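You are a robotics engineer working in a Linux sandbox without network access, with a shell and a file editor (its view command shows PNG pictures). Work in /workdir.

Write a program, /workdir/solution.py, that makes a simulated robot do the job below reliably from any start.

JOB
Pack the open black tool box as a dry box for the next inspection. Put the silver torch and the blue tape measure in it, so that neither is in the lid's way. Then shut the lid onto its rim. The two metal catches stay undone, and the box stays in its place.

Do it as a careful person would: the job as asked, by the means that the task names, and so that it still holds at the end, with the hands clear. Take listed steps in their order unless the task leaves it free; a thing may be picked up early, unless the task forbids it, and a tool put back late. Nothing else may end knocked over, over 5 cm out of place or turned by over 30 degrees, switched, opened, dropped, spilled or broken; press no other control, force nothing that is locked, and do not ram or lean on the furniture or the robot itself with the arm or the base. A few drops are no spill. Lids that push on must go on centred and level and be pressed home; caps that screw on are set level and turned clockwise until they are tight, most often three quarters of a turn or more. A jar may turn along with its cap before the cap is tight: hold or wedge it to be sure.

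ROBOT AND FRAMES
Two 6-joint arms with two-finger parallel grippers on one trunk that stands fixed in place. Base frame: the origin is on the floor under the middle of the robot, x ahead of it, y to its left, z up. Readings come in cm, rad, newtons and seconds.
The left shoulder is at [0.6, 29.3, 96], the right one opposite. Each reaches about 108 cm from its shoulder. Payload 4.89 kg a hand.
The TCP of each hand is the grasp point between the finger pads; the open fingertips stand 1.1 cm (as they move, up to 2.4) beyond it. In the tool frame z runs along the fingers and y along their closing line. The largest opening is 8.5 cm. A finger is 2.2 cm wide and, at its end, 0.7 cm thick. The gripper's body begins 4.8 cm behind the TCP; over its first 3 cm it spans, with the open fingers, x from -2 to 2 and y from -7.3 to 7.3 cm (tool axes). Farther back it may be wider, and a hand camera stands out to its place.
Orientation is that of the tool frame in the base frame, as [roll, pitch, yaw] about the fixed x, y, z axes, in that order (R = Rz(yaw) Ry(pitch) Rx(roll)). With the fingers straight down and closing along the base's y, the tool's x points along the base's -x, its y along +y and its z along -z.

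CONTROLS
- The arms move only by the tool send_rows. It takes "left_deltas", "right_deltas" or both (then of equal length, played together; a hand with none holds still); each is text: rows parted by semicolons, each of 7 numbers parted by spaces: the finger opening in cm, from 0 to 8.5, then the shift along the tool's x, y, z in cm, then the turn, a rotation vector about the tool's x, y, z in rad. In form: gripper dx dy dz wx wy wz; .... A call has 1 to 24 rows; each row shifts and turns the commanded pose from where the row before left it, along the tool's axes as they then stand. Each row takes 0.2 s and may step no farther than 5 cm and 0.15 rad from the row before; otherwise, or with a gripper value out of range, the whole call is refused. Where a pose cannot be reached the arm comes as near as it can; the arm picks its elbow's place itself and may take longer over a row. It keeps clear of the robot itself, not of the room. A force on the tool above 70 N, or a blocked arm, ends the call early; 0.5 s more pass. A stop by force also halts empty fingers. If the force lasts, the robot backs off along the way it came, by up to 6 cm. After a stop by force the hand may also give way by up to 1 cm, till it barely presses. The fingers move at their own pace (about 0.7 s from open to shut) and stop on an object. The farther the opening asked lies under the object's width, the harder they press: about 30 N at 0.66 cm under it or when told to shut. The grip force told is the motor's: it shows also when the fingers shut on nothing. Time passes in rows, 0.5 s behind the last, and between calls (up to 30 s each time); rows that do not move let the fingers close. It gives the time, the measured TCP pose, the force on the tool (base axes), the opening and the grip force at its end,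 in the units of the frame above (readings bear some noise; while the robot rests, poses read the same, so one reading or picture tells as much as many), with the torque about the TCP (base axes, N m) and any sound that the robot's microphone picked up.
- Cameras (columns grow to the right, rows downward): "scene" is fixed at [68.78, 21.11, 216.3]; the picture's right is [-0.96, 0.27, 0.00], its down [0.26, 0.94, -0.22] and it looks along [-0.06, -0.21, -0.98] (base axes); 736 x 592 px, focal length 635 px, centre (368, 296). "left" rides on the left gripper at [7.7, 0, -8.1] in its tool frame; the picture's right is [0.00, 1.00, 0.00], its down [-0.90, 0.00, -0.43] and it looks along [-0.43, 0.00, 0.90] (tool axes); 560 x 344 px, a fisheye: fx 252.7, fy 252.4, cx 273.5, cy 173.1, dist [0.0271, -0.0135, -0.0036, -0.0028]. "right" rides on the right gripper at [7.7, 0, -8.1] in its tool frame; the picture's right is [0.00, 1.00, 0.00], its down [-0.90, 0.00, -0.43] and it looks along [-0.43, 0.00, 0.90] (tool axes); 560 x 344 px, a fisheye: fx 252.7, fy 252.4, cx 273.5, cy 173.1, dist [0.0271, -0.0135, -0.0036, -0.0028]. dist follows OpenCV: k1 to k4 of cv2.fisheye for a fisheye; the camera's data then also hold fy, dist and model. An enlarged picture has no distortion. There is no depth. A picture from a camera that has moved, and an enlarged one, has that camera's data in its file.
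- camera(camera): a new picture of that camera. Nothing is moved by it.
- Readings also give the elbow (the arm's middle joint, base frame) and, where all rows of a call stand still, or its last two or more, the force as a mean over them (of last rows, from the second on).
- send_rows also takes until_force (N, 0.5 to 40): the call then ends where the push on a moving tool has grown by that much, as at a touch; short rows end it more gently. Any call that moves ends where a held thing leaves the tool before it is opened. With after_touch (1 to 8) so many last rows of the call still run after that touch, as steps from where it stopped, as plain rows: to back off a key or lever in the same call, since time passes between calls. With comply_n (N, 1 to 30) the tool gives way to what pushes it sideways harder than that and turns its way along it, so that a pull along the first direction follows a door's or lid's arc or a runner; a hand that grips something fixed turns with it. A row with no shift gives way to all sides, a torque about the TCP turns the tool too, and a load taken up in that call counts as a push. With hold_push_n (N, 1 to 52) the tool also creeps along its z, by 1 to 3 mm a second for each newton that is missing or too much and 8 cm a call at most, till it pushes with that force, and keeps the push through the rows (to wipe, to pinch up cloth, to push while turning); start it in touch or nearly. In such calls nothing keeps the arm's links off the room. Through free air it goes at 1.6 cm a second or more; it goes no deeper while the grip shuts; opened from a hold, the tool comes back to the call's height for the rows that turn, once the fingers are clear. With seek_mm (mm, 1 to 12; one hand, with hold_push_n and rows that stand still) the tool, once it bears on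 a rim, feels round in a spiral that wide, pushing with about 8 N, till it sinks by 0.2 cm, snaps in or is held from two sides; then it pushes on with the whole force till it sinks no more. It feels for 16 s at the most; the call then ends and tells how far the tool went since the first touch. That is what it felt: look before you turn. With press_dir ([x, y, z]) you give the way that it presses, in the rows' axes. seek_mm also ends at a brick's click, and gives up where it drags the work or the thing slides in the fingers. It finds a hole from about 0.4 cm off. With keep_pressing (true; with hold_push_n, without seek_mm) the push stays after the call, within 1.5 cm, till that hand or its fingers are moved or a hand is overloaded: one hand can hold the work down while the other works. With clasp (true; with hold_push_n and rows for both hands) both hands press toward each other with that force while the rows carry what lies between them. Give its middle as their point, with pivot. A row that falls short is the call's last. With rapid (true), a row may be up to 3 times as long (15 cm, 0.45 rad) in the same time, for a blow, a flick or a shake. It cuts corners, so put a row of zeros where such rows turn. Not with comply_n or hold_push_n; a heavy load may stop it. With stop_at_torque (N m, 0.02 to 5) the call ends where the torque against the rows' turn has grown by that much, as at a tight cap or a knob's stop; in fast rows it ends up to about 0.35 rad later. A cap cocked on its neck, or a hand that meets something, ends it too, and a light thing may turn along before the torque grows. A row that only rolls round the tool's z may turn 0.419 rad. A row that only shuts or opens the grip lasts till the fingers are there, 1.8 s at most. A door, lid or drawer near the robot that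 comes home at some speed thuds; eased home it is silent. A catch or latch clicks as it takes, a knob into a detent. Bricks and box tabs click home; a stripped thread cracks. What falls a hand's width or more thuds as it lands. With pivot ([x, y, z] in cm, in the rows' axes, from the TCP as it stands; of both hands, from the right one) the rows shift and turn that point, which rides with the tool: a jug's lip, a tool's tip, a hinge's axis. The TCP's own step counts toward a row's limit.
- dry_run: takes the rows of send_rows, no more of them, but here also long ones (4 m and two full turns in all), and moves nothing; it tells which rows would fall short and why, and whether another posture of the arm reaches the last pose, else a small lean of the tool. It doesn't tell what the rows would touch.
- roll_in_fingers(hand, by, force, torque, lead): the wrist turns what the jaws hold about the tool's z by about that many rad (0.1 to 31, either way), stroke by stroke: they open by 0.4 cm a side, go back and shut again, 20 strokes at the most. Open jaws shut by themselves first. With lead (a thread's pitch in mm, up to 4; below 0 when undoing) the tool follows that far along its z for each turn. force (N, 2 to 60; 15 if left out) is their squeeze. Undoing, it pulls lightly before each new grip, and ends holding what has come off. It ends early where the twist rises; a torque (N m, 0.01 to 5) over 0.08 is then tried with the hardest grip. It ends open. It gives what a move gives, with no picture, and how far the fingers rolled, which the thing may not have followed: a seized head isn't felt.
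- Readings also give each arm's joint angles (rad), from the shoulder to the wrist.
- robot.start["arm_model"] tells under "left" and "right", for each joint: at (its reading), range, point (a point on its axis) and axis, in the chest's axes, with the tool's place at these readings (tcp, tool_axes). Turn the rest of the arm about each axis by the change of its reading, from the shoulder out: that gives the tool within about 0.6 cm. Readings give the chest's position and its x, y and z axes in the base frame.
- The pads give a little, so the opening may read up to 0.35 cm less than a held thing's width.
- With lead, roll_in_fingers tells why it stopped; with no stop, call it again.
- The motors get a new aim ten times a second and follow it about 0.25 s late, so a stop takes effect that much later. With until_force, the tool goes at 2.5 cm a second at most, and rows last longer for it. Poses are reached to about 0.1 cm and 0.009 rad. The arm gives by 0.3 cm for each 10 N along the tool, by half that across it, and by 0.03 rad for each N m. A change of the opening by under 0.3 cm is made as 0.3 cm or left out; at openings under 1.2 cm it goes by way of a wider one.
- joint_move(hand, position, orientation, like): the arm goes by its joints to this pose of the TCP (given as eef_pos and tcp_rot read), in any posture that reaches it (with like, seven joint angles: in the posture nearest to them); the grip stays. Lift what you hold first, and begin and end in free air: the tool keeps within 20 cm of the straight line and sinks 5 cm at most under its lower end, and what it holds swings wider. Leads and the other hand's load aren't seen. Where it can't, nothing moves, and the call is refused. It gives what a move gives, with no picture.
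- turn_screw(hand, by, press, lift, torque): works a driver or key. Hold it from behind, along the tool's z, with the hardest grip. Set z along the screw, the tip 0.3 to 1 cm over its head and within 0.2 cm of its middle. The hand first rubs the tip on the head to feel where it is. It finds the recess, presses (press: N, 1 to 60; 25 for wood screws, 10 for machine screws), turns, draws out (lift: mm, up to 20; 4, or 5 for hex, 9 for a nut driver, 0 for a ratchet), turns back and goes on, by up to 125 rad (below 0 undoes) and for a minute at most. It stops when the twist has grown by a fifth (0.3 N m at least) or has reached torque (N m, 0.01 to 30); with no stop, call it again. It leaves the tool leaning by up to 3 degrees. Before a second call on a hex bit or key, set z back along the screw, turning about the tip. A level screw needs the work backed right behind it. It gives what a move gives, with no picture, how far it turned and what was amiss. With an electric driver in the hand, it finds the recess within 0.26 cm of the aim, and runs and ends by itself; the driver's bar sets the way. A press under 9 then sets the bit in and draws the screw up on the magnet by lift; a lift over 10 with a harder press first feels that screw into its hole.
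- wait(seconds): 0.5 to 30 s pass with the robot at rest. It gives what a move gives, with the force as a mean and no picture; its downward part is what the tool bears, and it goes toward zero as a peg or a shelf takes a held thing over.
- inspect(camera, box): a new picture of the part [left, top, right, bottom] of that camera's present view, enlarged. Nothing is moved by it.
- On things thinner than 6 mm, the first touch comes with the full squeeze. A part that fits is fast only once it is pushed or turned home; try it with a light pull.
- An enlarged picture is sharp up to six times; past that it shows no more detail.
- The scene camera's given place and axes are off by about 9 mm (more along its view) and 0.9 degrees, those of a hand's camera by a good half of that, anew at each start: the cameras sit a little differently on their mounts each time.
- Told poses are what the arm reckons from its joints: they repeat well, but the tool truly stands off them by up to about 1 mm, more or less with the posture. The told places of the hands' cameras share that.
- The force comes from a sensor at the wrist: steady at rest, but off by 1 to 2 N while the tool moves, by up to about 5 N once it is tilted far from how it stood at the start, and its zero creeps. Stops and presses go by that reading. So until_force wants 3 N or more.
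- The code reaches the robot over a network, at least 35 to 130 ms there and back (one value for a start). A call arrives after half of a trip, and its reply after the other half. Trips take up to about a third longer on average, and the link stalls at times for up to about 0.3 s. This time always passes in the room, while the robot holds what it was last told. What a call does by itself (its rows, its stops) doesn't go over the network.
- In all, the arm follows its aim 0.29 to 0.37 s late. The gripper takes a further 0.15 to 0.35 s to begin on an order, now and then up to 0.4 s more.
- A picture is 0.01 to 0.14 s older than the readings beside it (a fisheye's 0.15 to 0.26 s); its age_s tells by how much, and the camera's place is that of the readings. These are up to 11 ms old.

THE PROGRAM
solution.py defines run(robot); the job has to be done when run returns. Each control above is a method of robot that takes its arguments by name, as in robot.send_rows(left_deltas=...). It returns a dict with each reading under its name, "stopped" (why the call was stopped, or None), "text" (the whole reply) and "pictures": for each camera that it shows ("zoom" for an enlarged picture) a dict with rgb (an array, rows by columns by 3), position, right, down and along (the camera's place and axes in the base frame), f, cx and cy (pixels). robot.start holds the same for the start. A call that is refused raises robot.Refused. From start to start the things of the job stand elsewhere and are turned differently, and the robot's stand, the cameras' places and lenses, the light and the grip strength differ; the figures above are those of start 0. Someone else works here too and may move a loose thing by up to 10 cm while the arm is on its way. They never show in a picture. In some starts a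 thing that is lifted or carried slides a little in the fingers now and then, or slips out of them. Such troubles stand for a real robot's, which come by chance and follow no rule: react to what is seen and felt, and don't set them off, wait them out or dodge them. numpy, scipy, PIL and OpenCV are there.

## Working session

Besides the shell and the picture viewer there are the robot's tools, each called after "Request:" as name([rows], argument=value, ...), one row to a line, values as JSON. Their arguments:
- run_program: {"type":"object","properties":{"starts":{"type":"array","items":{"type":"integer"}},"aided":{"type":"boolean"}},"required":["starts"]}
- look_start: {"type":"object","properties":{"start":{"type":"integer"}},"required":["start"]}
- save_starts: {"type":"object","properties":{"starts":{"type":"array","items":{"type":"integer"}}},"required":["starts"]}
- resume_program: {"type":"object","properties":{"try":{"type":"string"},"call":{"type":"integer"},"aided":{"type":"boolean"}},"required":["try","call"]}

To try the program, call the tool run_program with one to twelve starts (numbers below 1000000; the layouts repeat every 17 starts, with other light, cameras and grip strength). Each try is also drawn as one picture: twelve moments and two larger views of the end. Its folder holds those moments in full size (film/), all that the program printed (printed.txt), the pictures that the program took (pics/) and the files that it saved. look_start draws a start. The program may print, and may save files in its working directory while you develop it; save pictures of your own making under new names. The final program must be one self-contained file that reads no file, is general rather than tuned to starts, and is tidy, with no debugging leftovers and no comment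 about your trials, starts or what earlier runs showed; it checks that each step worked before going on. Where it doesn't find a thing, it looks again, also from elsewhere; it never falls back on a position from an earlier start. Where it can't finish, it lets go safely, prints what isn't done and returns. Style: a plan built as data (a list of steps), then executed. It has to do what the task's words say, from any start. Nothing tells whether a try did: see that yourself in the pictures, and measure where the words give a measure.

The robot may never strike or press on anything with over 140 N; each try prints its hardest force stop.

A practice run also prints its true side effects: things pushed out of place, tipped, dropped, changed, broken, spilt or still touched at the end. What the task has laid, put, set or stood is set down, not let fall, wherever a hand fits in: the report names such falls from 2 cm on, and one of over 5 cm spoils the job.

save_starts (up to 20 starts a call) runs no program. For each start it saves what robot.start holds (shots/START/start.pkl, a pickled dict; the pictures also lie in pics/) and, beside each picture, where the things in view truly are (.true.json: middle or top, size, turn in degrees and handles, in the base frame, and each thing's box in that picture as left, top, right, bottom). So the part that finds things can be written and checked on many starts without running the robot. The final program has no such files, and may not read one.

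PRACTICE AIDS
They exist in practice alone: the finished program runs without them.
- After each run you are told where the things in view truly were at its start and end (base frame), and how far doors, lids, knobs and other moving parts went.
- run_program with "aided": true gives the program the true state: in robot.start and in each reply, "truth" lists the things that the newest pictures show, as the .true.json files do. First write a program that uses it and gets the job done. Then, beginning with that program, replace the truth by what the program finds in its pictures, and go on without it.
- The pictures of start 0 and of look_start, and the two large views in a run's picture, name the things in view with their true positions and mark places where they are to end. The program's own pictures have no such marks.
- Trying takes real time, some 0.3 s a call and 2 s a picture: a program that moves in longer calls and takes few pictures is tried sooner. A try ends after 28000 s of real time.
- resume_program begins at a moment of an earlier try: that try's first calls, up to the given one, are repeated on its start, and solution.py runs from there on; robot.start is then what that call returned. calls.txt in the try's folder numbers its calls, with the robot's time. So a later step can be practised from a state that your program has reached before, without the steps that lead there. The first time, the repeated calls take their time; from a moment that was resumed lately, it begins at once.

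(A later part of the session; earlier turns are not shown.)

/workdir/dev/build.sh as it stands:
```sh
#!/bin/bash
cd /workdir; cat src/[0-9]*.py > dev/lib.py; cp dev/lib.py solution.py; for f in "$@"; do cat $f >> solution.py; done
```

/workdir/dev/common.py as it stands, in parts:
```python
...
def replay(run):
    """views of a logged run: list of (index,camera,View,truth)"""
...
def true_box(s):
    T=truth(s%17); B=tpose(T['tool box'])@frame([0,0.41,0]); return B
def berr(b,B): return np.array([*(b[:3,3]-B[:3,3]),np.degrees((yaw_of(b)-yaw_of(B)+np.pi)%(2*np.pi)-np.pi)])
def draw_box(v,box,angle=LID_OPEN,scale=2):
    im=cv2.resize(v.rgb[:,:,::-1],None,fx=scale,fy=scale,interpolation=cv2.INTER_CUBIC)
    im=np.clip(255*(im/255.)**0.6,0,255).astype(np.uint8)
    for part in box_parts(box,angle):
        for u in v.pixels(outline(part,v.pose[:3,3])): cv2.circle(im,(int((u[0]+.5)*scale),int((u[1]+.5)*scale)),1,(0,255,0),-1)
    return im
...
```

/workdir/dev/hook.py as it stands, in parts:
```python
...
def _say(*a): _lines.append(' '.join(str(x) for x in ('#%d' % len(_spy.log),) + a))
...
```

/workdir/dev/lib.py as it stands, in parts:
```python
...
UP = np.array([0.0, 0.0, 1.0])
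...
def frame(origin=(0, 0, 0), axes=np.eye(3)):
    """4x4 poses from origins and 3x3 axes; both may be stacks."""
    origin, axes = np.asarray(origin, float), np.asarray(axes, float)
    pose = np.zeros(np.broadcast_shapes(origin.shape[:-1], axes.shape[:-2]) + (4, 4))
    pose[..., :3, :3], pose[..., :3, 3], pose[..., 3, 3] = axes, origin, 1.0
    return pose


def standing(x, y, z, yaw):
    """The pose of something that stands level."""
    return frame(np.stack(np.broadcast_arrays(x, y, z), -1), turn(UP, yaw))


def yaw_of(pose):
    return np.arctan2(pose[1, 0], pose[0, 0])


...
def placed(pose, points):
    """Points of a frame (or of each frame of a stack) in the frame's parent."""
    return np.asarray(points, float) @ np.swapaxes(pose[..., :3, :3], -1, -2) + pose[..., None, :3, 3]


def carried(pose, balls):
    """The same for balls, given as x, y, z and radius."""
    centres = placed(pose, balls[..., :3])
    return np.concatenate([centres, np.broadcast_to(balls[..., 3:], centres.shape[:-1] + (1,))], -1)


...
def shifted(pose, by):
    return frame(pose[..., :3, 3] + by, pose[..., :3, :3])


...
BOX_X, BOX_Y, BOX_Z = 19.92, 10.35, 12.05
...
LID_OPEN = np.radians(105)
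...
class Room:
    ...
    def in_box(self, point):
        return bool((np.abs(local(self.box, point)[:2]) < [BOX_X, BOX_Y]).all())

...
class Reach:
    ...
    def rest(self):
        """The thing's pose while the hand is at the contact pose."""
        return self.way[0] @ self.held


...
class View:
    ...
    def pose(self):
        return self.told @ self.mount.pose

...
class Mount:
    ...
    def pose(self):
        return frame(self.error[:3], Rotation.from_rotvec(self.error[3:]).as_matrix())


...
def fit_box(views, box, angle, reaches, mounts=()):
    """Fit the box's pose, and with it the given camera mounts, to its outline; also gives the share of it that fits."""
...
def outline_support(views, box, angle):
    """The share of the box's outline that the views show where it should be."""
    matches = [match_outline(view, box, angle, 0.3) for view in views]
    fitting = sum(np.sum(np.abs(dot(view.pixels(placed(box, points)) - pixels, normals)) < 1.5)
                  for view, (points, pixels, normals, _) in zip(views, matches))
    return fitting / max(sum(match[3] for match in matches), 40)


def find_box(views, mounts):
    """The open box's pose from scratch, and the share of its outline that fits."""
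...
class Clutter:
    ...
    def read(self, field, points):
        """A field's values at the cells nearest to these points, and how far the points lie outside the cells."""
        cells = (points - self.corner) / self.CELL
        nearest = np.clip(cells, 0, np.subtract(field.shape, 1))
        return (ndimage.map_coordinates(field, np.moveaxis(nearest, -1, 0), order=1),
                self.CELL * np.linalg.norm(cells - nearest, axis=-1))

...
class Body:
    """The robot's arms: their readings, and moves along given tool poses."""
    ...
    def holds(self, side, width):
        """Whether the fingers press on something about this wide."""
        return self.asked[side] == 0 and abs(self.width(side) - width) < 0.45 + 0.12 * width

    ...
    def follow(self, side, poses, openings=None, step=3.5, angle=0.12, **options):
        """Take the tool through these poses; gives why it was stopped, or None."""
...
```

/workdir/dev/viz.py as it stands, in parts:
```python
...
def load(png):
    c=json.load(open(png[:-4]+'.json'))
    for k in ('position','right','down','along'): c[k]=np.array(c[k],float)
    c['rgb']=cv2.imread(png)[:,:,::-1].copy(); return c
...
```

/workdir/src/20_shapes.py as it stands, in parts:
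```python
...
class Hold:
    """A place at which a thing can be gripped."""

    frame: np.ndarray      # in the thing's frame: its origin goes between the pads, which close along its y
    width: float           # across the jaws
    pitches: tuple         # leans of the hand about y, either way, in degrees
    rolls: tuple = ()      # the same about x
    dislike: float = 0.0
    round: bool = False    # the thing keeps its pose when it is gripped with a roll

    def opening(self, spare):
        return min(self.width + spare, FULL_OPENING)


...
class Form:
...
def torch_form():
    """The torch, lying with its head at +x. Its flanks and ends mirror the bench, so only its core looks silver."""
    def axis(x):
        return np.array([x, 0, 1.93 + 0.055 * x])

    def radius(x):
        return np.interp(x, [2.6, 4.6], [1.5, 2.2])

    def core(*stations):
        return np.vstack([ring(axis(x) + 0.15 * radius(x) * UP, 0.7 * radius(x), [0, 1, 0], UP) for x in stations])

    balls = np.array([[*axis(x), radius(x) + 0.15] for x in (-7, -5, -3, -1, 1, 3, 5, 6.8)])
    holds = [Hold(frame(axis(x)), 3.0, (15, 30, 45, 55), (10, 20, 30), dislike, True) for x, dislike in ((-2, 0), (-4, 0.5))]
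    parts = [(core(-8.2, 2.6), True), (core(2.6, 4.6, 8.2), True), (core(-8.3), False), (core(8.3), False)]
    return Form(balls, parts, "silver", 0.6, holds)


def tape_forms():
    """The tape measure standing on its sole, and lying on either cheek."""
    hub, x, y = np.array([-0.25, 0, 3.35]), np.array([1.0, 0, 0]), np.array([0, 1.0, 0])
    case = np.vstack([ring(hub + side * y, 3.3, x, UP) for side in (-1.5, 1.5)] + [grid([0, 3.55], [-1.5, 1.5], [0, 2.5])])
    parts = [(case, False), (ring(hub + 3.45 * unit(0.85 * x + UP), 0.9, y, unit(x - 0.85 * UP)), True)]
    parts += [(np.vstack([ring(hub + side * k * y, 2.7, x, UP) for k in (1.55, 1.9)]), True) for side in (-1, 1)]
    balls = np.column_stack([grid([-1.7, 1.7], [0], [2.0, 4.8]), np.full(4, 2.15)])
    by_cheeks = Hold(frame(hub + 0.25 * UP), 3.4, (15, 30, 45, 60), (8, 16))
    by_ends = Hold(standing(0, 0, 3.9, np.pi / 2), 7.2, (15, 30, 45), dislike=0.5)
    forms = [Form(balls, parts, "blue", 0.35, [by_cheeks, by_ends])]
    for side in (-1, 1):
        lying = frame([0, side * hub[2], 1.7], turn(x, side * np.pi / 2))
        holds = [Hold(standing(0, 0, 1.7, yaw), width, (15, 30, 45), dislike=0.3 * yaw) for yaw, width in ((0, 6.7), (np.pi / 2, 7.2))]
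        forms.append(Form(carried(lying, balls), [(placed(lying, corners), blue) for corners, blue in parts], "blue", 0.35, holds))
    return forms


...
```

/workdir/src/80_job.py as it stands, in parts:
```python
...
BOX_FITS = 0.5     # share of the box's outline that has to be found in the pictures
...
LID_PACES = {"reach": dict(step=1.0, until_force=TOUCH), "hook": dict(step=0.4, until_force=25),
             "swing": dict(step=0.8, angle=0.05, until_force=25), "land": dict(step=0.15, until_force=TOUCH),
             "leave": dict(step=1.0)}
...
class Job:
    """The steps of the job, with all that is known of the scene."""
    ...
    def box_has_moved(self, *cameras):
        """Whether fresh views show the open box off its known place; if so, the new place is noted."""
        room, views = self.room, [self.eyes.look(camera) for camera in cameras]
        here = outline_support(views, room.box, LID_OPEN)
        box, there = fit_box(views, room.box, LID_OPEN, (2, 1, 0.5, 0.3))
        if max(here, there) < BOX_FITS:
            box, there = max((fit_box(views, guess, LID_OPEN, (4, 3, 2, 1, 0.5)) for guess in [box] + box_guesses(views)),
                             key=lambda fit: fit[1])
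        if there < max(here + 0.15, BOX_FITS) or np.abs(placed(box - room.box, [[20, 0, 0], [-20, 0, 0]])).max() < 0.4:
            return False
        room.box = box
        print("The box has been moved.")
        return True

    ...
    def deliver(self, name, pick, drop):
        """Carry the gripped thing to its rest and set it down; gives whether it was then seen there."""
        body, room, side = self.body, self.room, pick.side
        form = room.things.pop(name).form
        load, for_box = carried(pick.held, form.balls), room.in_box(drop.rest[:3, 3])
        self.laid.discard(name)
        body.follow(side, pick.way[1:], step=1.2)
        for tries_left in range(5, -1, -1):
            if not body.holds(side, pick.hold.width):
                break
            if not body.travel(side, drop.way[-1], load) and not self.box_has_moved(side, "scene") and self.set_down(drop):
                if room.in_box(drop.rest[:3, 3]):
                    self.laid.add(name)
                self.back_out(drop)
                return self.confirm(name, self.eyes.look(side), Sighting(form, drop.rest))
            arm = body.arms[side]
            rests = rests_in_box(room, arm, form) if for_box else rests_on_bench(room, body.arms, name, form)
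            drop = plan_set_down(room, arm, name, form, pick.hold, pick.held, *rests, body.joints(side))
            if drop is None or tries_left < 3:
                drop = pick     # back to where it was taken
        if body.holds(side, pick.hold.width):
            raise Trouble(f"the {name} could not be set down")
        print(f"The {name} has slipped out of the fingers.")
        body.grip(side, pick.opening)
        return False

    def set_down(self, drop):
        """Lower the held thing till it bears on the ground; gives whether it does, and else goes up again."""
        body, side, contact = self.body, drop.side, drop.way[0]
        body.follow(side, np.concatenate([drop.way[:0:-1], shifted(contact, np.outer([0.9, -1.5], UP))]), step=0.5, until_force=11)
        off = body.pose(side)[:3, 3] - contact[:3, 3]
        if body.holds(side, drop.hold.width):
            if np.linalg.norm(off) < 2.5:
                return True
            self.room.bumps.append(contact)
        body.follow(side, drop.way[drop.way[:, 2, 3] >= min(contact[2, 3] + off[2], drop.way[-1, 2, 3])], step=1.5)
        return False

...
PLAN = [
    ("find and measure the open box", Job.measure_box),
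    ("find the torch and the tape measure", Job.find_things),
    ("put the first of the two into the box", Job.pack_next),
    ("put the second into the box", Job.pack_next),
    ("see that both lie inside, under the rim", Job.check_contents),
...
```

```bash
cd /workdir; python - <<'EOF'
import pickle, numpy as np
st, log = pickle.load(open('runs/018_start9/log.pkl','rb'))
for i in range(83, 138):
    n, kw, r = log[i]
    tr = [t for t in r.get('truth', []) if t['name']=='tape measure']
    if r.get('stopped') or i<93: print(i+1, n, r.get('left_eef_pos'), [(t['centre'], t['yaw'], t['tilt'], t['foot_top_z']) for t in tr])
EOF
```

```text
84 send_rows [59.32, -9.18, 97.64] [([59.3, -9.1, 96.7], -64.0, 0, [93.4, 100.1])]
85 send_rows [59.38, -9.17, 113.41] [([59.4, -9.1, 108.8], -64.0, 0, [105.4, 112.2])]
86 send_rows [59.26, -9.19, 113.58] [([59.2, -9.2, 108.9], -63.0, 0, [105.6, 112.3])]
87 wait [59.26, -9.2, 113.57] [([59.2, -9.2, 108.9], -63.0, 0, [105.5, 112.3])]
88 camera None [([59.2, -9.2, 108.9], -63.0, 0, [105.5, 112.3])]
89 wait [59.26, -9.2, 113.57] [([59.2, -9.2, 108.9], -63.0, 0, [105.5, 112.3])]
90 camera None [([59.2, -9.2, 108.9], -63.0, 0, [105.5, 112.3])]
91 send_rows [59.23, -9.13, 104.54] [([59.2, -9.1, 99.9], -64.0, 1, [96.5, 103.3])]
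92 send_rows [59.28, -9.16, 101.37] [([59.3, -9.1, 96.7], -64.0, 0, [93.4, 100.1])]
93 send_rows [59.25, -9.15, 113.54] [([59.2, -9.1, 108.9], -63.0, 0, [105.5, 112.3])]
100 send_rows [59.46, -9.2, 101.37] [([59.5, -9.2, 96.7], -123.0, 1, [93.4, 100.1])]
108 send_rows [59.76, -7.33, 102.0] [([59.8, -7.4, 96.8], -169.0, 0, [93.4, 100.1])]
116 send_rows [65.67, -7.71, 102.01] [([65.8, -7.7, 96.8], -169.0, 0, [93.4, 100.1])]
124 send_rows [59.35, -9.18, 102.01] [([59.4, -9.1, 96.7], -64.0, 1, [93.4, 100.1])]
132 send_rows [59.35, -9.15, 101.99] [([59.4, -9.1, 96.7], -64.0, 0, [93.4, 100.1])]
135 send_rows [59.33, -9.12, 102.0] [([59.3, -9.1, 96.8], -64.0, 0, [93.4, 100.1])]
```

View /workdir/view/b.png

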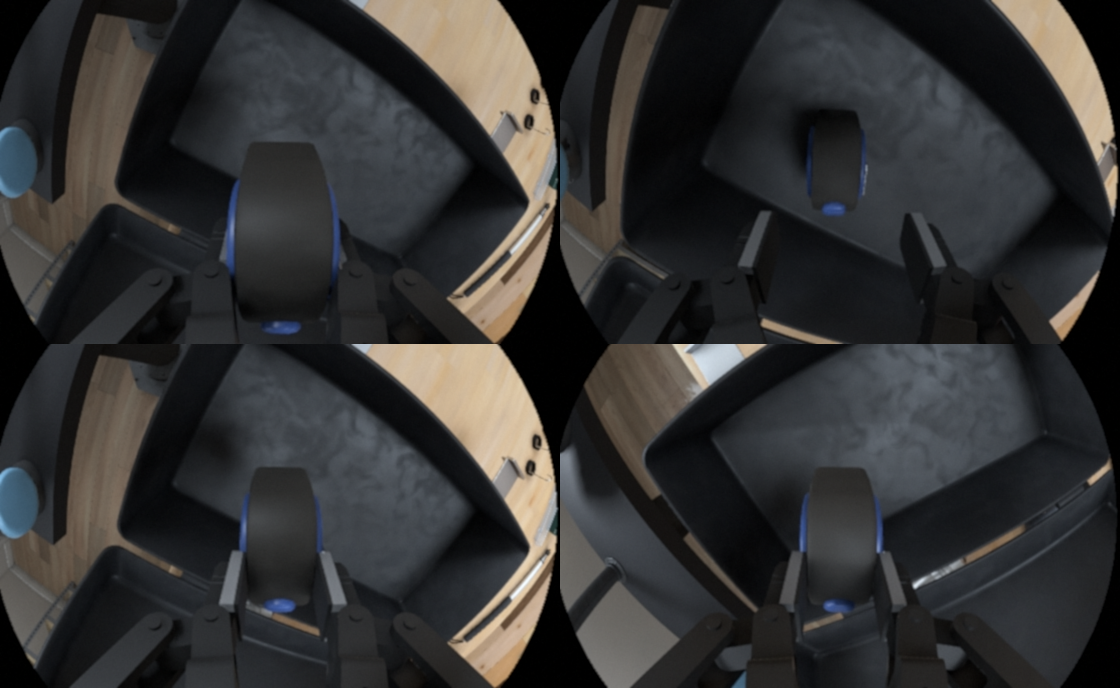

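```bash
cd /workdir; cat > dev/slides.py <<'EOF'
import pickle, glob, sys, numpy as np
from scipy.spatial.transform import Rotation as R
for path in sorted(glob.glob('runs/0%s*_start*/log.pkl' % (sys.argv[1] if len(sys.argv)>1 else ''))):
    try: st, log = pickle.load(open(path,'rb'))
    except Exception as e: continue
    cur=None; out=[]
    for i,(n,kw,r) in enumerate(log):
        if 'left_eef_pos' not in r or 'truth' not in r: continue
        held=None
        for side in ('left','right'):
            if r[side+'_gripper_force']>15 and 2.3<r[side+'_grip_width']<7.6:
                for t in r['truth']:
                    if t['name'] in ('torch','tape measure') and np.linalg.norm(np.subtract(t['centre'], r[side+'_eef_pos']))<9:
                        M=R.from_euler('xyz', r[side+'_tcp_rot']).as_matrix()
                        held=(t['name'], M.T@np.subtract(t['centre'], r[side+'_eef_pos']), t['tilt'], r[side+'_eef_pos'][2]-t['foot_top_z'][0])
        if held and cur is None: cur=[held, np.zeros(3), 0, i+1, 0]
        elif held:
            d=held[1]-cur[0][1]
            if np.linalg.norm(d)>np.linalg.norm(cur[1]): cur[1]=d
            cur[2]=max(cur[2],held[2]); cur[4]=max(cur[4], held[3]-cur[0][3])
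        elif cur:
            if np.linalg.norm(cur[1])>0.4: out.append('%s@%d d%s tilt %d hang %.1f'%(cur[0][0][:4],cur[3],cur[1].round(1),cur[2],cur[4]))
            else: out.append('.')
            cur=None
    if any(o!='.' for o in out): print(path[5:-8], *out)
EOF
python dev/slides.py
```

```text
012_start34 tape@48 d[ 0.1 -0.1  0.6] tilt 1 hang 0.7 .
013_start35 . . . tape@109 d[-0.3 -0.   0.5] tilt 4 hang 0.9 tape@132 d[0.1 0.  0.5] tilt 1 hang 0.6
017_start45 . tape@78 d[ 0.2 -0.   0.4] tilt 4 hang 0.7 . .
017_start49 tape@46 d[-0.   0.   0.4] tilt 2 hang 0.5 . .
018_start9 . tape@84 d[-0.   0.   4.4] tilt 1 hang 4.4
```

```bash
cd /workdir; for s in 0 3 10; do echo "=== $s"; grep -v "follow None" runs/018_start$s/trace.txt | sed -n '7,$p' | grep -E "locate|plan_|set_down|fault|False|measure_lid|follow" | cut -c1-110; done
```

```text
=== 0
#56 [fault] dropped tape measure
#57 move_thing False
#70 locate spot tape [74.8  6.3 93.5] yaw -47 form 0 score 1.36
#70 plan_packing tape left hold 0 cost 0.02+-0.04 to [74.8  6.1 93.5]
#86 set_down True off [ 0.04 -0.1   0.03]
#90 plan_packing torc right hold 0 cost 0.00+0.27 to [73.3 -8.9 93.5]
#108 [fault] dropped torch
#109 move_thing False
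#121 locate spot torc [ 73.1 -10.6  93.5] yaw 128 form 0 score 1.14
#121 plan_packing torc right hold 0 cost 0.00+0.03 to [73.3 -8.9 93.5]
#137 set_down True off [0.03 0.01 0.03]
#148 plan_lid right hook
#171 measure_lid 0 shift [-0.02  0.01] support 0.67
#180 measure_lid 0 shift [-0.01  0.02] support 0.97
=== 3
#58 [fault] dropped torch
#59 move_thing False
#70 locate spot torc [64.7 -1.1 93.5] yaw 56 form 0 score 1.22
#70 plan_packing torc left hold 0 cost 0.77+0.12 to [68.   8.  93.5]
#87 set_down True off [ 0.02 -0.04  0.03]
#91 plan_packing tape left hold 0 cost 0.00+0.44 to [68.  -4.  93.5]
#112 [fault] dropped tape measure
#113 move_thing False
#125 locate spot tape [64.8 -7.1 93.5] yaw -96 form 0 score 1.21
#125 plan_packing tape right hold 1 cost 0.62+0.03 to [68.  -7.  93.5]
#141 set_down True off [-0.02  0.04 -0.01]
#153 plan_lid left hook
#176 measure_lid 0 shift [-0.    0.01] support 0.73
#185 measure_lid 0 shift [-0.   -0.03] support 0.98
=== 10
#57 [fault] dropped torch
#58 move_thing False
#69 locate spot torc [55.6  5.2 93.4] yaw 71 form 0 score 0.83
#69 plan_packing tape left hold 0 cost 0.02+0.24 to [61.2 19.3 93.4]
#86 [fault] dropped tape measure
#87 move_thing False
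#98 locate spot tape [61.2 19.1 93.4] yaw -137 form 0 score 1.77
#98 plan_packing tape left hold 0 cost 0.17+0.06 to [61.2 19.3 93.4]
#114 set_down True off [ 0.05  0.04 -0.01]
#118 plan_packing torc right hold 0 cost 1.93+0.25 to [60.6  7.3 93.4]
#135 set_down True off [-0.04 -0.02  0.06]
#146 plan_lid left pinch
#161 follow stopped in row 18  F [-0.1, -0.1, 0.2] w 1.36 lid [-0.0]
#167 measure_lid 5 shift [ 0.17 -0.39] support 0.49
#176 measure_lid 0 shift [-0.22  0.06] support 0.72
```

```bash
cd /workdir; python - <<'EOF'
import re
def sub(path, old, new):
    s=open(path).read(); assert s.count(old)==1, (path, old, s.count(old)); open(path,'w').write(s.replace(old,new))
sub('src/20_shapes.py', '''    width: float           # across the jaws
''', '''    width: float           # across the jaws
    slide: float           # how far the thing may slide down in them and still be held
''')
sub('src/20_shapes.py', 'Hold(frame(axis(x)), 3.0, (15,', 'Hold(frame(axis(x)), 3.0, 2.0, (15,')
sub('src/20_shapes.py', 'Hold(frame(hub + 0.25 * UP), 3.4, (15,', 'Hold(frame(hub + 0.25 * UP), 3.4, 5.0, (15,')
sub('src/20_shapes.py', 'np.pi / 2), 7.2, (15,', 'np.pi / 2), 7.2, 4.0, (15,')
sub('src/20_shapes.py', 'yaw), width, (15,', 'yaw), width, 3.0, (15,')
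sub('src/80_job.py', '''        load, for_box = carried(pick.held, form.balls), room.in_box(drop.rest[:3, 3])
''', '''        sagged = np.linalg.inv(pick.way[0]) @ shifted(pick.rest, -0.7 * pick.hold.slide * UP)
        load, for_box = np.vstack(carried(np.stack([pick.held, sagged]), form.balls)), room.in_box(drop.rest[:3, 3])
''')
sub('src/80_job.py', '''        off = body.pose(side)[:3, 3] - contact[:3, 3]
        if body.holds(side, drop.hold.width):
            if np.linalg.norm(off) < 2.5:
                return True
            self.room.bumps.append(contact)
        body.follow(side, drop.way[drop.way[:, 2, 3] >= min(contact[2, 3] + off[2], drop.way[-1, 2, 3])], step=1.5)
''', '''        height = body.pose(side)[2, 3]
        if body.holds(side, drop.hold.width):
            if height < contact[2, 3] + drop.hold.slide + 0.5:
                return True
            self.room.bumps.append(contact)
        body.follow(side, drop.way[drop.way[:, 2, 3] >= min(height, drop.way[-1, 2, 3])], step=1.5)
''')
EOF
cat > dev/fault_box.py <<'EOF'


# ---- dev fault: the box is believed to stand elsewhere at some moments; the first go at the lid is aborted half way
_n = {'deliver': 0, 'lid': 0}
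def _shift(room, dx, dy, yaw):
    room.box = standing(room.box[0, 3] + dx, room.box[1, 3] + dy, room.box[2, 3], yaw_of(room.box) + yaw)
    _say('[fault] belief shifted', dx, dy, yaw)
_pack = Job.pack_next
def _pack2(s):
    _n['deliver'] += 1
    if _n['deliver'] == 1: _shift(s.room, 3, -2.5, 0.1)
    _pack(s)
PLAN[2] = (PLAN[2][0], _pack2)
_shut = Job.shut_lid
def _shut2(s):
    _shift(s.room, -2, 1.5, -0.06); _shut(s)
PLAN[5] = (PLAN[5][0], _shut2)
_follow = Body.follow
def _follow2(s, side, poses, openings=None, **k):
    if k == LID_PACES['swing'] and _n['lid'] == 0:
        _n['lid'] = 1; m = int(len(poses) * 0.55)
        _follow(s, side, poses[:m], openings[:m], **k); _say('[fault] swing aborted')
        return 'fault'
    return _follow(s, side, poses, openings, **k)
Body.follow = _follow2
_run0 = run
def run(robot):
    _n.update(deliver=0, lid=0); _run0(robot)
EOF
dev/build.sh dev/hook.py dev/fault_box.py; python -c "import solution"
```

```text
(no output)
```

Request:
run_program(starts=[0,9,10], aided=true)

```text
start 0: the program ran to its end; ended at 368 s after 163 calls; force stops 0; side effects: none; picture: runs/019_start0/film.png
truly, at the start (base frame, cm): torch middle [71.0, -37.2, 95.2], turned 143.0 degrees; tool box middle [72.6, -3.0, 99.1], turned -88.0 degrees; tape measure middle [61.6, 36.6, 96.3], turned -46.0 degrees; tool box lid middle [90.6, -2.4, 114.8], turned to 105.0 degrees (shut 0.0, open 105.0); right tool box catch middle [59.9, -14.6, 101.4], turned to 90.0 degrees (shut 0.0, open 90.0); left tool box catch middle [59.2, 7.7, 101.4], turned to 90.0 degrees (shut 0.0, open 90.0)
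truly, at the end (base frame, cm): torch middle [73.4, -9.2, 95.6], turned 122.0 degrees; tool box middle [72.6, -3.0, 99.1], turned -88.0 degrees; tape measure middle [74.5, 6.2, 96.7], turned -43.0 degrees; tool box lid middle [72.7, -3.0, 109.8], turned to -0.0 degrees (shut 0.0, open 105.0)
truly, parts that move: tool box lid turns from 0 (shut) to 105 (open) degrees: 105 at the start, -0 to 105 on the way, -0 at the end; right tool box catch turns from 0 (shut) to 90 (open) degrees: 90 at the start, 90 to 90 on the way, 90 at the end; left tool box catch turns from 0 (shut) to 90 (open) degrees: 90 at the start, 90 to 90 on the way, 90 at the end; kitchen scale tare button slides from 0 (shut) to 2 (open) mm: -0 at the start, -0 to -0 on the way, -0 at the end; camera box inner flap turns from 0 (shut) to 150 (open) degrees: 93 at the start, 93 to 93 on the way, 93 at the end; camera box dust flap turns from 0 (shut) to 140 (open) degrees: 88.8 at the start, 88.8 to 88.8 on the way, 88.8 at the end; recorder power button slides from 0 (shut) to 2 (open) mm: -0 at the start, -0 to -0 on the way, -0 at the end; camera box end flap turns from 0 (shut) to 160 (open) degrees: 90 at the start, 90 to 90 on the way, 90 at the end
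#39 [fault] belief shifted 3 -2.5 0.1
#54 The box has been moved.
#94 [fault] belief shifted -2 1.5 -0.06
#101 The box has been moved.
#114 [fault] swing aborted
#122 measure_lid 105 shift [-0.02  0.  ] support 0.91
#131 measure_lid 105 shift [-0.04 -0.02] support 0.87
cpu 27.9 #163 Done: take the hands clear.

start 9: the program ran to its end; ended at 585 s after 261 calls; force stops 0; side effects: none; picture: runs/019_start9/film.png
truly, at the start (base frame, cm): torch middle [59.9, -29.0, 95.2], turned 19.0 degrees; tool box middle [68.4, -7.6, 99.1], turned 177.0 degrees; tape measure middle [76.8, 16.7, 96.3], turned -58.0 degrees; tool box lid middle [67.4, -25.6, 114.8], turned to 105.0 degrees (shut 0.0, open 105.0); right tool box catch middle [58.0, 6.1, 101.4], turned to 90.0 degrees (shut 0.0, open 90.0)
truly, at the end (base frame, cm): tool box middle [66.5, -7.3, 99.1], turned 174.0 degrees; tool box lid middle [66.5, -7.3, 109.8], turned to -0.0 degrees (shut 0.0, open 105.0)
truly, parts that move: tool box lid turns from 0 (shut) to 105 (open) degrees: 105 at the start, -0 to 105 on the way, -0 at the end; right tool box catch turns from 0 (shut) to 90 (open) degrees: 90 at the start, 90 to 90 on the way, 90 at the end; left tool box catch turns from 0 (shut) to 90 (open) degrees: 90 at the start, 90 to 90 on the way, 90 at the end; kitchen scale tare button slides from 0 (shut) to 2 (open) mm: -0 at the start, -0 to -0 on the way, -0 at the end; recorder power button slides from 0 (shut) to 2 (open) mm: -0 at the start, -0 to -0 on the way, -0 at the end; camera power button slides from 0 (shut) to 2 (open) mm: -0 at the start, -0 to -0 on the way, -0 at the end; camera light button slides from 0 (shut) to 2 (open) mm: -0 at the start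, -0 to -0 on the way, -0 at the end; long carton flap turns from 0 (shut) to 150 (open) degrees: 104.9 at the start, 104.9 to 104.9 on the way, 104.9 at the end

#48 The tape measure has slipped out of the fingers.
#49 move_thing False
#93 [stopped] stopped in row 6 (right hand): the held thing left the tool; the commanded pose is now the
#93 The torch has slipped out of the fingers.
#94 move_thing False
#144 [stopped] stopped in row 3 (right hand): the arm was blocked (forearm on something outside); the com
#145 [stopped] stopped in row 2 (right hand): the held thing left the tool; the commanded pose is now the
#145 set_down False off [-0.01 -0.05 17.91]
#145 The torch has slipped out of the fingers.
#146 move_thing False
#178 move_thing False
#197 [fault] belief shifted -2 1.5 -0.06
#210 [fault] swing aborted
#217 measure_lid 105 shift [-2.95  1.4 ] support 0.38
#227 measure_lid 105 shift [1.8  0.92] support 0.32
#244 [!] heard: thud
#260 Stopped: the lid is not seen to lie on its rim. Not done: shut the lid onto its rim; take the hands clear.
cpu 56.9 #260 Stopped: the lid is not seen to lie on its rim. Not done: shut the lid onto its rim; take the hands clear.

start 10: the program ran to its end; ended at 370 s after 175 calls; force stops 0; side effects: none; picture: runs/019_start10/film.png
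truly, at the start (base frame, cm): torch middle [66.8, -40.9, 95.2], turned 105.0 degrees; tool box middle [61.2, 10.3, 99.1], turned 87.0 degrees; tape measure middle [66.2, 39.1, 96.3], turned -152.0 degrees; tool box lid middle [43.3, 11.1, 114.8], turned to 105.0 degrees (shut 0.0, open 105.0)
truly, at the end (base frame, cm): torch middle [60.0, 4.5, 95.5], turned 55.0 degrees; tool box middle [61.0, 10.2, 99.1], turned 87.0 degrees; tape measure middle [61.4, 19.5, 96.7], turned -138.0 degrees; tool box lid middle [61.0, 10.2, 109.8], turned to -0.0 degrees (shut 0.0, open 105.0)
truly, parts that move: tool box lid turns from 0 (shut) to 105 (open) degrees: 105 at the start, -0 to 105 on the way, -0 at the end; left tool box catch turns from 0 (shut) to 90 (open) degrees: 90 at the start, 90 to 90 on the way, 90 at the end; right tool box catch turns from 0 (shut) to 90 (open) degrees: 90 at the start, 90 to 90 on the way, 90 at the end; kitchen scale tare button slides from 0 (shut) to 2 (open) mm: -0 at the start, -0 to -0 on the way, -0 at the end; camera box dust flap turns from 0 (shut) to 140 (open) degrees: 88.8 at the start, 88.8 to 88.8 on the way, 88.8 at the end; recorder power button slides from 0 (shut) to 2 (open) mm: -0 at the start, -0 to -0 on the way, -0 at the end; record button slides from 0 (shut) to 2 (open) mm: -0 at the start, -0 to -0 on the way, -0 at the end; stop button slides from 0 (shut) to 2 (open) mm: -0 at the start, -0 to -0 on the way, -0 at the end
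#38 [fault] belief shifted 3 -2.5 0.1
#52 The box has been moved.
#69 follow stopped in row 3 ( F [-0.8, 0.0, 2.1] w 5.60 lid [105.0]
#70 move_thing False
#108 [fault] belief shifted -2 1.5 -0.06
#114 The box has been moved.
#126 [fault] swing aborted
#133 measure_lid 105 shift [ 0.14 -0.03] support 0.68
#142 measure_lid 105 shift [0.14 0.01] support 0.71
#158 follow stopped in row 19  F [0.6, 1.4, 0.5] w 1.40 lid [-0.0]
cpu 32.7 #175 Done: take the hands clear.
```

```bash
cd /workdir; grep -v "follow None" runs/019_start9/trace.txt | cut -c1-130
```

```text
#26 measure_box [68.45 -7.94 92.98] 176.5 0.71
#26 Done: find and measure the open box.
#32 locate spot torc [ 59.7 -29.   93. ] yaw 19 form 0 score 0.76
#39 locate spot tape [76.6 16.7 93. ] yaw -58 form 0 score 0.80
#39 Done: find the torch and the tape measure.
#39 [fault] belief shifted 3 -2.5 0.1
#39 plan_packing tape left hold 0 cost 0.00+0.28 to [ 62.5 -10.8  93.4]
#43 find_again spot tape [77.1 16.5 93. ] yaw -58 form 0 score 0.75 off 0.4 0
#46 find_again spot tape [77.3 16.1 93. ] yaw -56 form 0 score 0.55 off 0.4 2
#47 grip width 3.21
#48 [stopped] stopped in row 9 (left hand): the held thing left the tool; the commanded pose is now the 
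#48 The tape measure has slipped out of the fingers.
#49 move_thing False
#61 locate spot tape [76.4 16.2 93. ] yaw -54 form 0 score 0.81
#61 plan_packing tape left hold 0 cost 0.00+0.28 to [ 62.5 -10.8  93.4]
#65 find_again spot tape [76.6 16.2 93. ] yaw -56 form 0 score 0.75 off 0.2 -2
#68 find_again spot tape [77.2 15.4 93. ] yaw -54 form 0 score 0.53 off 1.0 2
#69 grip width 3.21
#77 set_down True off [-0.    0.06  0.1 ]
#81 find_again spot tape [ 62.1 -10.8  93.4] yaw -148 form 0 score 1.42 off 0.4 0
#81 Done: put the first of the two into the box.
#81 plan_packing torc right hold 1 cost 2.00+0.73 to [65. 24. 93.]
#88 find_again spot torc [ 58.9 -29.2  93. ] yaw 19 form 0 score 0.65 off 0.8 -0
#91 find_again spot torc [ 59.5 -29.   93. ] yaw 19 form 0 score 0.71 off 0.6 -0
#92 grip width 2.97
#93 [stopped] stopped in row 6 (right hand): the held thing left the tool; the commanded pose is now the
#93 The torch has slipped out of the fingers.
#94 move_thing False
#128 locate spot torc [ 58.4 -29.5  93. ] yaw 17 form 0 score 0.64
#128 plan_packing torc right hold 1 cost 1.29+0.74 to [65. 24. 93.]
#132 find_again spot torc [ 57.4 -29.9  93. ] yaw 17 form 0 score 0.59 off 1.1 -0
#135 find_again spot torc [ 58.  -29.7  93. ] yaw 17 form 0 score 0.68 off 0.4 -0
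#136 grip width 2.91
#144 [stopped] stopped in row 3 (right hand): the arm was blocked (forearm on something outside); the com
#145 [stopped] stopped in row 2 (right hand): the held thing left the tool; the commanded pose is now the
#145 set_down False off [-0.01 -0.05 17.91]
#145 The torch has slipped out of the fingers.
#146 move_thing False
#158 locate spot torc [64.  22.7 93. ] yaw 92 form 0 score 0.84
#158 plan_packing torc left hold 0 cost 0.02+0.53 to [ 77.5 -10.2  93.4]
#162 find_again spot torc [64.  22.7 93. ] yaw 92 form 0 score 0.78 off 0.0 -0
#165 find_again spot torc [64.2 22.  93. ] yaw 92 form 0 score 0.73 off 0.6 -0
#166 grip width 2.97
#174 set_down True off [-0.01 -0.01  0.04]
#178 find_again spot torc [ 77.3 -10.2  93.4] yaw 152 form 0 score 0.46 off 0.2 -0
#178 move_thing False
#191 locate spot torc [ 77.5 -10.1  93.4] yaw 152 form 0 score 0.94
#191 Done: put the second into the box.
#194 find_again spot torc [ 77.7 -10.1  93.4] yaw 152 form 0 score 0.94 off 0.2 -0
#197 find_again spot tape [ 60.5 -10.2  93.4] yaw -152 form 0 score 1.06 off 1.7 -4
#197 Done: see that both lie inside, under the rim.
#197 [fault] belief shifted -2 1.5 -0.06
#197 plan_lid right pinch
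#209 grip width 1.41
#210 [fault] swing aborted
#217 measure_lid 105 shift [-2.95  1.4 ] support 0.38
#227 measure_lid 105 shift [1.8  0.92] support 0.32
#227 plan_lid left hook
#244 [!] heard: thud
#251 measure_lid 0 shift [-3.15  0.32] support 0.07
#260 measure_lid 0 shift [-0.77  0.06] support 0.25
#260 Stopped: the lid is not seen to lie on its rim. Not done: shut the lid onto its rim; take the hands clear.
```

```bash
cd /workdir; cat dev/common.py | head -80
```

```text
import sys,json,pickle,time; sys.path.insert(0,'/workdir/dev')
from lib import *
np.set_printoptions(precision=2,suppress=True,linewidth=160)
def start(s):
    d=pickle.load(open(f'/workdir/shots/{s}/start.pkl','rb'))
    if 'pictures' not in d: d['pictures']={c:d[c] for c in ('scene','left','right')}
    return d
def truth(s):
    T={}
    for c in ['scene','left','right']:
        for t in json.load(open(f'/workdir/shots/{s}/pics/000_{c}.true.json'))['things']: T[t['name']]=t
    return T
def tpose(t): return frame([*t['centre'][:2],t['foot_top_z'][0]],turn(UP,np.radians(t['yaw'])))
def home(arm): return frame(np.array([28,50,130.])*arm.mirror,np.diag([-1.,1,-1]))
def mkroom(box,torch,tape,arms):
    r=Room(); r.box=box; r.things={'torch':Sighting(FORMS["torch"][0],torch),'tape measure':Sighting(FORMS["tape measure"][0],tape)}
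    for h,a in arms.items(): 
        p,l=a.forward(a.inverse(home(a))); r.arms[h]=np.vstack([l[::2],carried(p,np.array([[0,0,-4,7.],[0,0,-13,7]]))])
    return r
def reading_balls(d,arms):
    out=[]
    for h,a in arms.items():
        P=frame(d[h+'_eef_pos'],Rotation.from_euler('xyz',d[h+'_tcp_rot']).as_matrix())
        out+=[a.forward(np.delete(d[h+'_joint angles'],2))[1],carried(P,hand_balls(d[h+'_grip_width']))]
    return np.vstack(out)
def start_views(s):
    d=start(s); arms={h:Arm(h,d) for h in SIDES}; b=reading_balls(d,arms)
    return {c:View(d['pictures'][c],Mount([.9,.9,1.3],.9) if c=='scene' else Mount([.5,.5,.5],.5),b) for c in ('scene','left','right')}
import glob
def replay(run):
    """views of a logged run: list of (index,camera,View,truth)"""
    st,log=pickle.load(open(glob.glob(f'/workdir/runs/{run}*/log.pkl')[0],'rb'))
    arms={h:Arm(h,st) for h in SIDES}
    M={'scene':Mount([.9,.9,1.3],.9),'left':Mount([.5,.5,.5],.5),'right':Mount([.5,.5,.5],.5)}
    b=reading_balls(st,arms); out=[]
    for c in M: out.append((0,c,View(st['pictures'][c],M[c],b),st.get('truth')))
    for i,(name,kw,r) in enumerate(log):
        if 'left_eef_pos' in r: b=reading_balls(r,arms)
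        if name=='camera': c=kw['camera']; out.append((i+1,c,View(r['pictures'][c],M[c],b),r.get('truth')))
    return out,M,st,log
def true_box(s):
    T=truth(s%17); B=tpose(T['tool box'])@frame([0,0.41,0]); return B
def berr(b,B): return np.array([*(b[:3,3]-B[:3,3]),np.degrees((yaw_of(b)-yaw_of(B)+np.pi)%(2*np.pi)-np.pi)])
def draw_box(v,box,angle=LID_OPEN,scale=2):
    im=cv2.resize(v.rgb[:,:,::-1],None,fx=scale,fy=scale,interpolation=cv2.INTER_CUBIC)
    im=np.clip(255*(im/255.)**0.6,0,255).astype(np.uint8)
    for part in box_parts(box,angle):
        for u in v.pixels(outline(part,v.pose[:3,3])): cv2.circle(im,(int((u[0]+.5)*scale),int((u[1]+.5)*scale)),1,(0,255,0),-1)
    return im
def fitted(s):
    V,M,st,log=replay(f'01[01]_start{s}'); b,e=pickle.load(open('/workdir/dev/fits.pkl','rb'))[s]
    for c in M: M[c].error=e[c]
    r=Room(); r.box=b; return [v for _,_,v,_ in V],r,st
def terr(seen,t,name):
    e=berr(seen.pose,tpose(t)); return '%d [%5.1f %5.1f %4.0f] %.2f'%([f is seen.form for f in FORMS[name]].index(True),e[0],e[1],e[3],seen.score)
def full_room(s):
    vs,r,st=fitted(s); T=truth(s%17); arms={h:Arm(h,st) for h in SIDES}
    r2=mkroom(r.box,tpose(T['torch']),tpose(T['tape measure']),arms); r2.clutter=Clutter(r2,vs); return r2,arms,vs
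class FakeClutter:
    def __init__(s,edge): s.e=edge
    def inland(s,p): return p[...,0]-s.e
    def distance(s,p): return np.minimum(block_distance(p,[58,47.5,0],[125,60.5,105]),block_distance(p,[88,-70,0],[130,70,96]))
    def bare_round(s,p): return np.minimum(np.minimum(s.inland(p)-1.5,86-p[...,0]),np.minimum(46-p[...,1],62+p[...,1]))
def random_room(seed,arms):
    g=np.random.default_rng(seed)
    while True:
        box=standing(g.uniform(60,76),g.uniform(-10,10),93,g.uniform(-np.pi,np.pi))
        edge=g.choice([46.5,51,57])
        if placed(box,grid([-20,20],[-10.4,10.4],[0]))[:,0].min()>edge-2: break
    def free(p,balls):
        l=local(box,carried(p,balls)[:,:3]); return block_distance(l[:,:2],[-20,-15.5],[20,17]).min()>6 and carried(p,balls)[:,0].min()>edge+2.5
    while True:
        torch=standing(g.uniform(57,76),g.uniform(-56,-22),93,g.uniform(-3.14,3.14))
        if free(torch,FORMS['torch'][0].balls): break
    while True:
        tape=standing(g.uniform(54,82),g.uniform(16,43),93,g.uniform(-3.14,3.14))
        if free(tape,FORMS['tape measure'][0].balls): break
    r=mkroom(box,torch,tape,arms); r.clutter=FakeClutter(edge); return r
```

```bash
cd /workdir; cat > dev/t30.py <<'EOF'
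from common import *
from PIL import Image
V,M,st,log=replay('019_start9')
survey=[v for i,c,v,_ in V if i<=26]
box,s=find_box(survey[:3],M.values()); print(box[:3,3],s)
box,s=fit_box(survey,box,LID_OPEN,(2,1.2,.6,.3,.3),M.values()); print(box[:3,3],np.degrees(yaw_of(box)),s, berr(box,true_box(9)))
for c in M: print(c, M[c].error[:3], np.degrees(M[c].error[3:]))
print([ (c, round(outline_support([v],box,LID_OPEN),2)) for i,c,v,_ in V if i<=26])
wrong=standing(box[0,3]+3,box[1,3]-2.5,box[2,3],yaw_of(box)+.1)
for i,c,v,_ in V:
    if 50<i<78 and c=='scene' or i in (72,73):
        b,t=fit_box([v],wrong,LID_OPEN,(2,1,.5,.3)); b2,t2=fit_box([v],wrong,LID_OPEN,(4,3,2,1,.5))
        print(i,c,'true %.2f wrong %.2f fit %.2f %s wide %.2f %s'%(outline_support([v],box,LID_OPEN),outline_support([v],wrong,LID_OPEN),t,berr(b,box),t2,berr(b2,box)))
ims=[draw_box(v,box,scale=1) for i,c,v,_ in V if 50<i<78 and c=='scene']
cv2.imwrite('/workdir/view/b.png',np.hstack([ims[0],ims[-1]]))
EOF
cd dev; python t30.py
```

```text
[68.32 -7.94 92.6 ] 0.7590361445783133
[68.45 -7.94 92.99] 176.50131179974338 0.7149200710479574 [ 0.08  0.07 -0.01 -0.5 ]
scene [ 0.03 -0.08  0.2 ] [0.51 0.51 0.16]
left [-0.27 -0.04  0.55] [-0.2   0.   -0.61]
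right [-0.    0.16 -0.75] [-0.23 -0.15 -0.02]
[('scene', np.float64(0.45)), ('left', np.float64(0.78)), ('right', np.float64(0.98)), ('scene', np.float64(0.46)), ('left', np.float64(0.71)), ('left', np.float64(0.83)), ('left', np.float64(0.83)), ('right', np.float64(0.74)), ('right', np.float64(0.69)), ('right', np.float64(0.77))]
52 scene true 0.46 wrong 0.00 fit 0.46 [ 0.   -0.01  0.    0.05] wide 0.46 [ 0.   -0.    0.    0.04]
54 scene true 0.46 wrong 0.00 fit 0.46 [ 0.   -0.01  0.    0.05] wide 0.46 [ 0.   -0.01  0.    0.05]
73 left true 0.43 wrong 0.00 fit 0.33 [ 2.99 -0.29  0.   -0.17] wide 0.30 [ 2.88 -0.28  0.   -0.26]
75 scene true 0.37 wrong 0.00 fit 0.37 [-0.09  0.05  0.   -0.11] wide 0.37 [-0.09  0.04  0.   -0.09]
```

View /workdir/view/b.png

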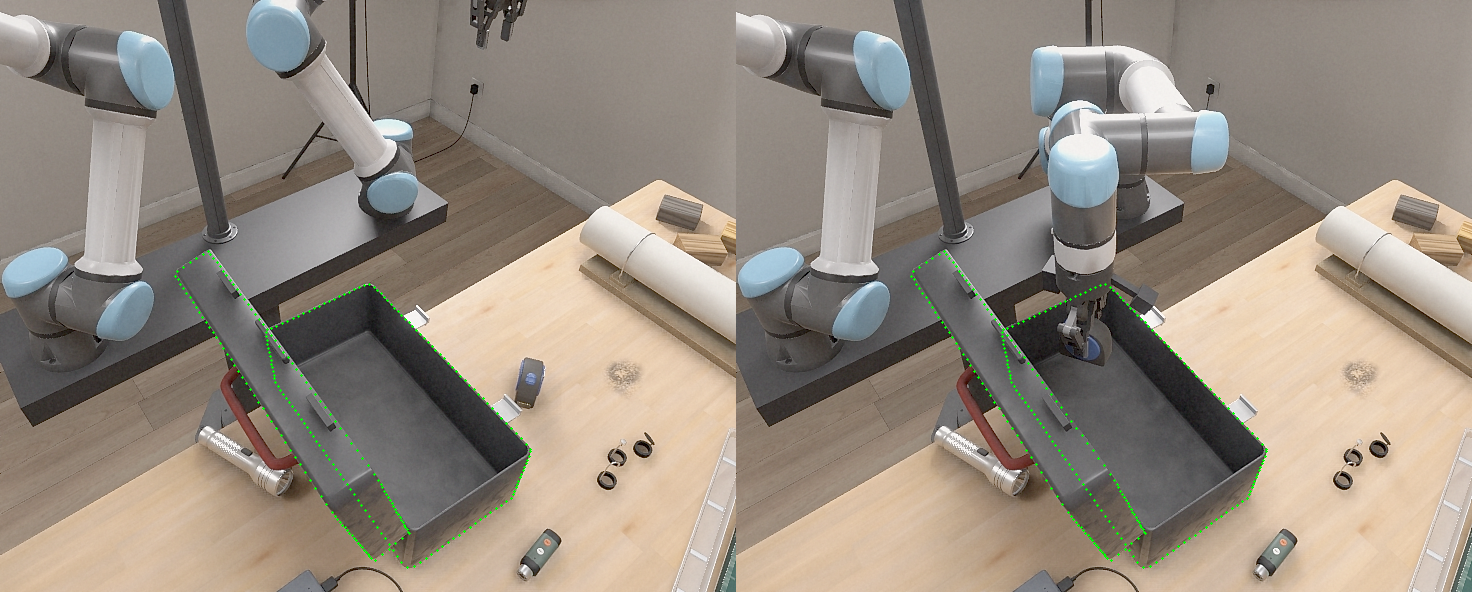

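```bash
cd /workdir; cat > dev/t31.py <<'EOF'
from common import *
import sys
for run in sorted(glob.glob('/workdir/runs/01[67]_start*')):
    name=run.split('/')[-1]
    V,M,st,log=replay(name+'/../'+name) if False else replay(name)
    n=int(open(run+'/trace.txt').read().split('measure_box')[0].split('#')[-1])
    survey=[v for i,c,v,_ in V if i<=n]
    B=true_box(int(name.split('start')[1]))
    box,s=fit_box(survey,B,LID_OPEN,(3,2,1.2,.6,.3,.3),M.values())
    out=[]
    for k,(i,c,v,tr) in enumerate(V):
        if i>n and c=='scene':
            lid=[t.get('now') for t in tr if t['name']=='tool box lid']
            if lid and lid[0]<100: continue
            views=[V[k-1][2],v] if V[k-1][0]==i-2 else [v]
            out.append('%.2f'%outline_support(views,box,LID_OPEN))
    print(name[4:],'%.2f'%s,*out,flush=True)
EOF
cd dev; python t31.py
```

```text
start41 0.83 0.86 0.89 0.89 0.89 0.89 0.89 0.89 0.89 0.89 0.89 0.89 0.89 0.89 0.89 0.89 0.89 0.89 0.89 0.89 0.81 0.92 0.92
start43 0.85 0.68 1.00 0.81 0.86 0.83
start44 0.75 0.63 0.64 0.76 0.70 0.58 0.51
start50 0.79 0.77 0.94 0.67 0.65 0.64
start36 0.90 0.84 0.94 0.94 0.88 0.75 0.81
start37 0.91 0.89 0.90 0.90 0.86
start39 0.89 0.91 0.82 0.87 0.82 0.85
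start40 0.88 0.88 0.85 0.80 0.86
start42 0.88 0.81 0.86 0.79 0.77
start45 0.88 0.89 0.89 0.82 0.89 0.89 0.83 0.84 0.76
start46 0.94 0.99 0.99 0.99 0.99 0.95 0.81 0.68 0.93
start47 0.92 0.96 0.96 0.93 0.86
start48 0.90 0.94 0.83 0.85 0.92
start49 0.68 0.37 0.35 0.35 0.42 0.33 0.34
start52 0.90 0.85 0.87 0.86 0.89
start58 0.83 0.85 0.80 0.76 0.76
```

```bash
cd /workdir; grep -v "follow None" runs/016_start41/trace.txt | cut -c1-120 | sed -n 5,32p; grep -h "measure_box" runs/01[2-9]_*/trace.txt | awk '{print $NF}' | sort -n | head -8 | xargs; for f in runs/01[5-8]_*/trace.txt; do grep measure_lid $f | tail -1 | awk '{print $NF}'; done | sort -n | head -8 | xargs
```

```text
#38 Done: find the torch and the tape measure.
#38 plan_move tape left hold 1 cost 0.76+0.30 to [71.9 16.  93.4]
#43 spot tape [76.8 43.8 93. ] yaw 13 form 0 off 0.1 score 0.66
#46 spot tape [76.8 43.8 93. ] yaw 13 form 0 off 0.0 score 0.87
#47 take True width 7.20
#56 set_down True off [0.06 0.06 0.39]
#60 spot tape [71.9 16.2 93.4] yaw 141 form 0 off 0.2 score 0.72
#60 Done: put the first of the two into the box.
#60 plan_move torch NONE
#71 spot torc [ 62.8 -29.5  93. ] yaw 161 form 0 off 0.4 score 0.86
#71 plan_move torch NONE
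#82 spot torc [ 62.8 -29.5  93. ] yaw 161 form 0 off 0.4 score 0.85
#82 plan_move torch NONE
#93 spot torc [ 62.8 -29.5  93. ] yaw 161 form 0 off 0.4 score 0.86
#93 plan_move torch NONE
#104 spot torc [ 62.8 -29.5  93. ] yaw 161 form 0 off 0.4 score 0.86
#104 plan_move torch NONE
#115 spot torc [ 62.8 -29.5  93. ] yaw 161 form 0 off 0.4 score 0.86
#115 plan_move torch NONE
#126 spot torc [ 62.8 -29.5  93. ] yaw 161 form 0 off 0.4 score 0.85
#126 plan_move torch NONE
#137 spot torc [ 62.8 -29.5  93. ] yaw 161 form 0 off 0.4 score 0.86
#137 plan_move torch NONE
#148 spot torc [ 62.8 -29.5  93. ] yaw 161 form 0 off 0.4 score 0.85
#148 plan_move torch NONE
#159 spot torc [ 62.8 -29.5  93. ] yaw 161 form 0 off 0.4 score 0.85
#159 plan_move torc right hold 0 cost 0.68+2.58 to [74.9  7.3 93.4]
#163 spot torc [ 62.8 -29.5  93. ] yaw 161 form 0 off 0.0 score 0.83
0.71 0.72 0.75 0.77 0.78 0.79 0.82 0.83
0.70 0.72 0.74 0.77 0.80 0.82 0.86 0.87
```

```bash
cd /workdir; grep -E "plan_" runs/017_start58/trace.txt | cut -c1-100; python - <<'EOF'
def sub(path, old, new):
    s=open(path).read(); assert s.count(old)==1, (path, old, s.count(old)); open(path,'w').write(s.replace(old,new))
sub('src/80_job.py', '''        if there < max(here + 0.15, BOX_FITS) or np.abs(placed(box - room.box, [[20, 0, 0], [-20, 0, 0]])).max() < 0.4:
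            return False
''', '''        convincing = there > max(here + 0.15, np.clip(4 * here, BOX_FITS / 2, BOX_FITS))
        if not convincing or np.abs(placed(box - room.box, [[BOX_X, 0, 0], [-BOX_X, 0, 0]])).max() < 0.4:
            return False
''')
EOF
dev/build.sh dev/hook.py dev/fault_box.py; python -c "import solution"
```

```text
#38 plan_packing tape left hold 1 cost 0.72+0.28 to [71.9 16.2 93.2]
#60 plan_packing torc left hold 0 cost 1.20+1.46 to [75.3  4.5 93.2]
#89 plan_lid left pinch
```

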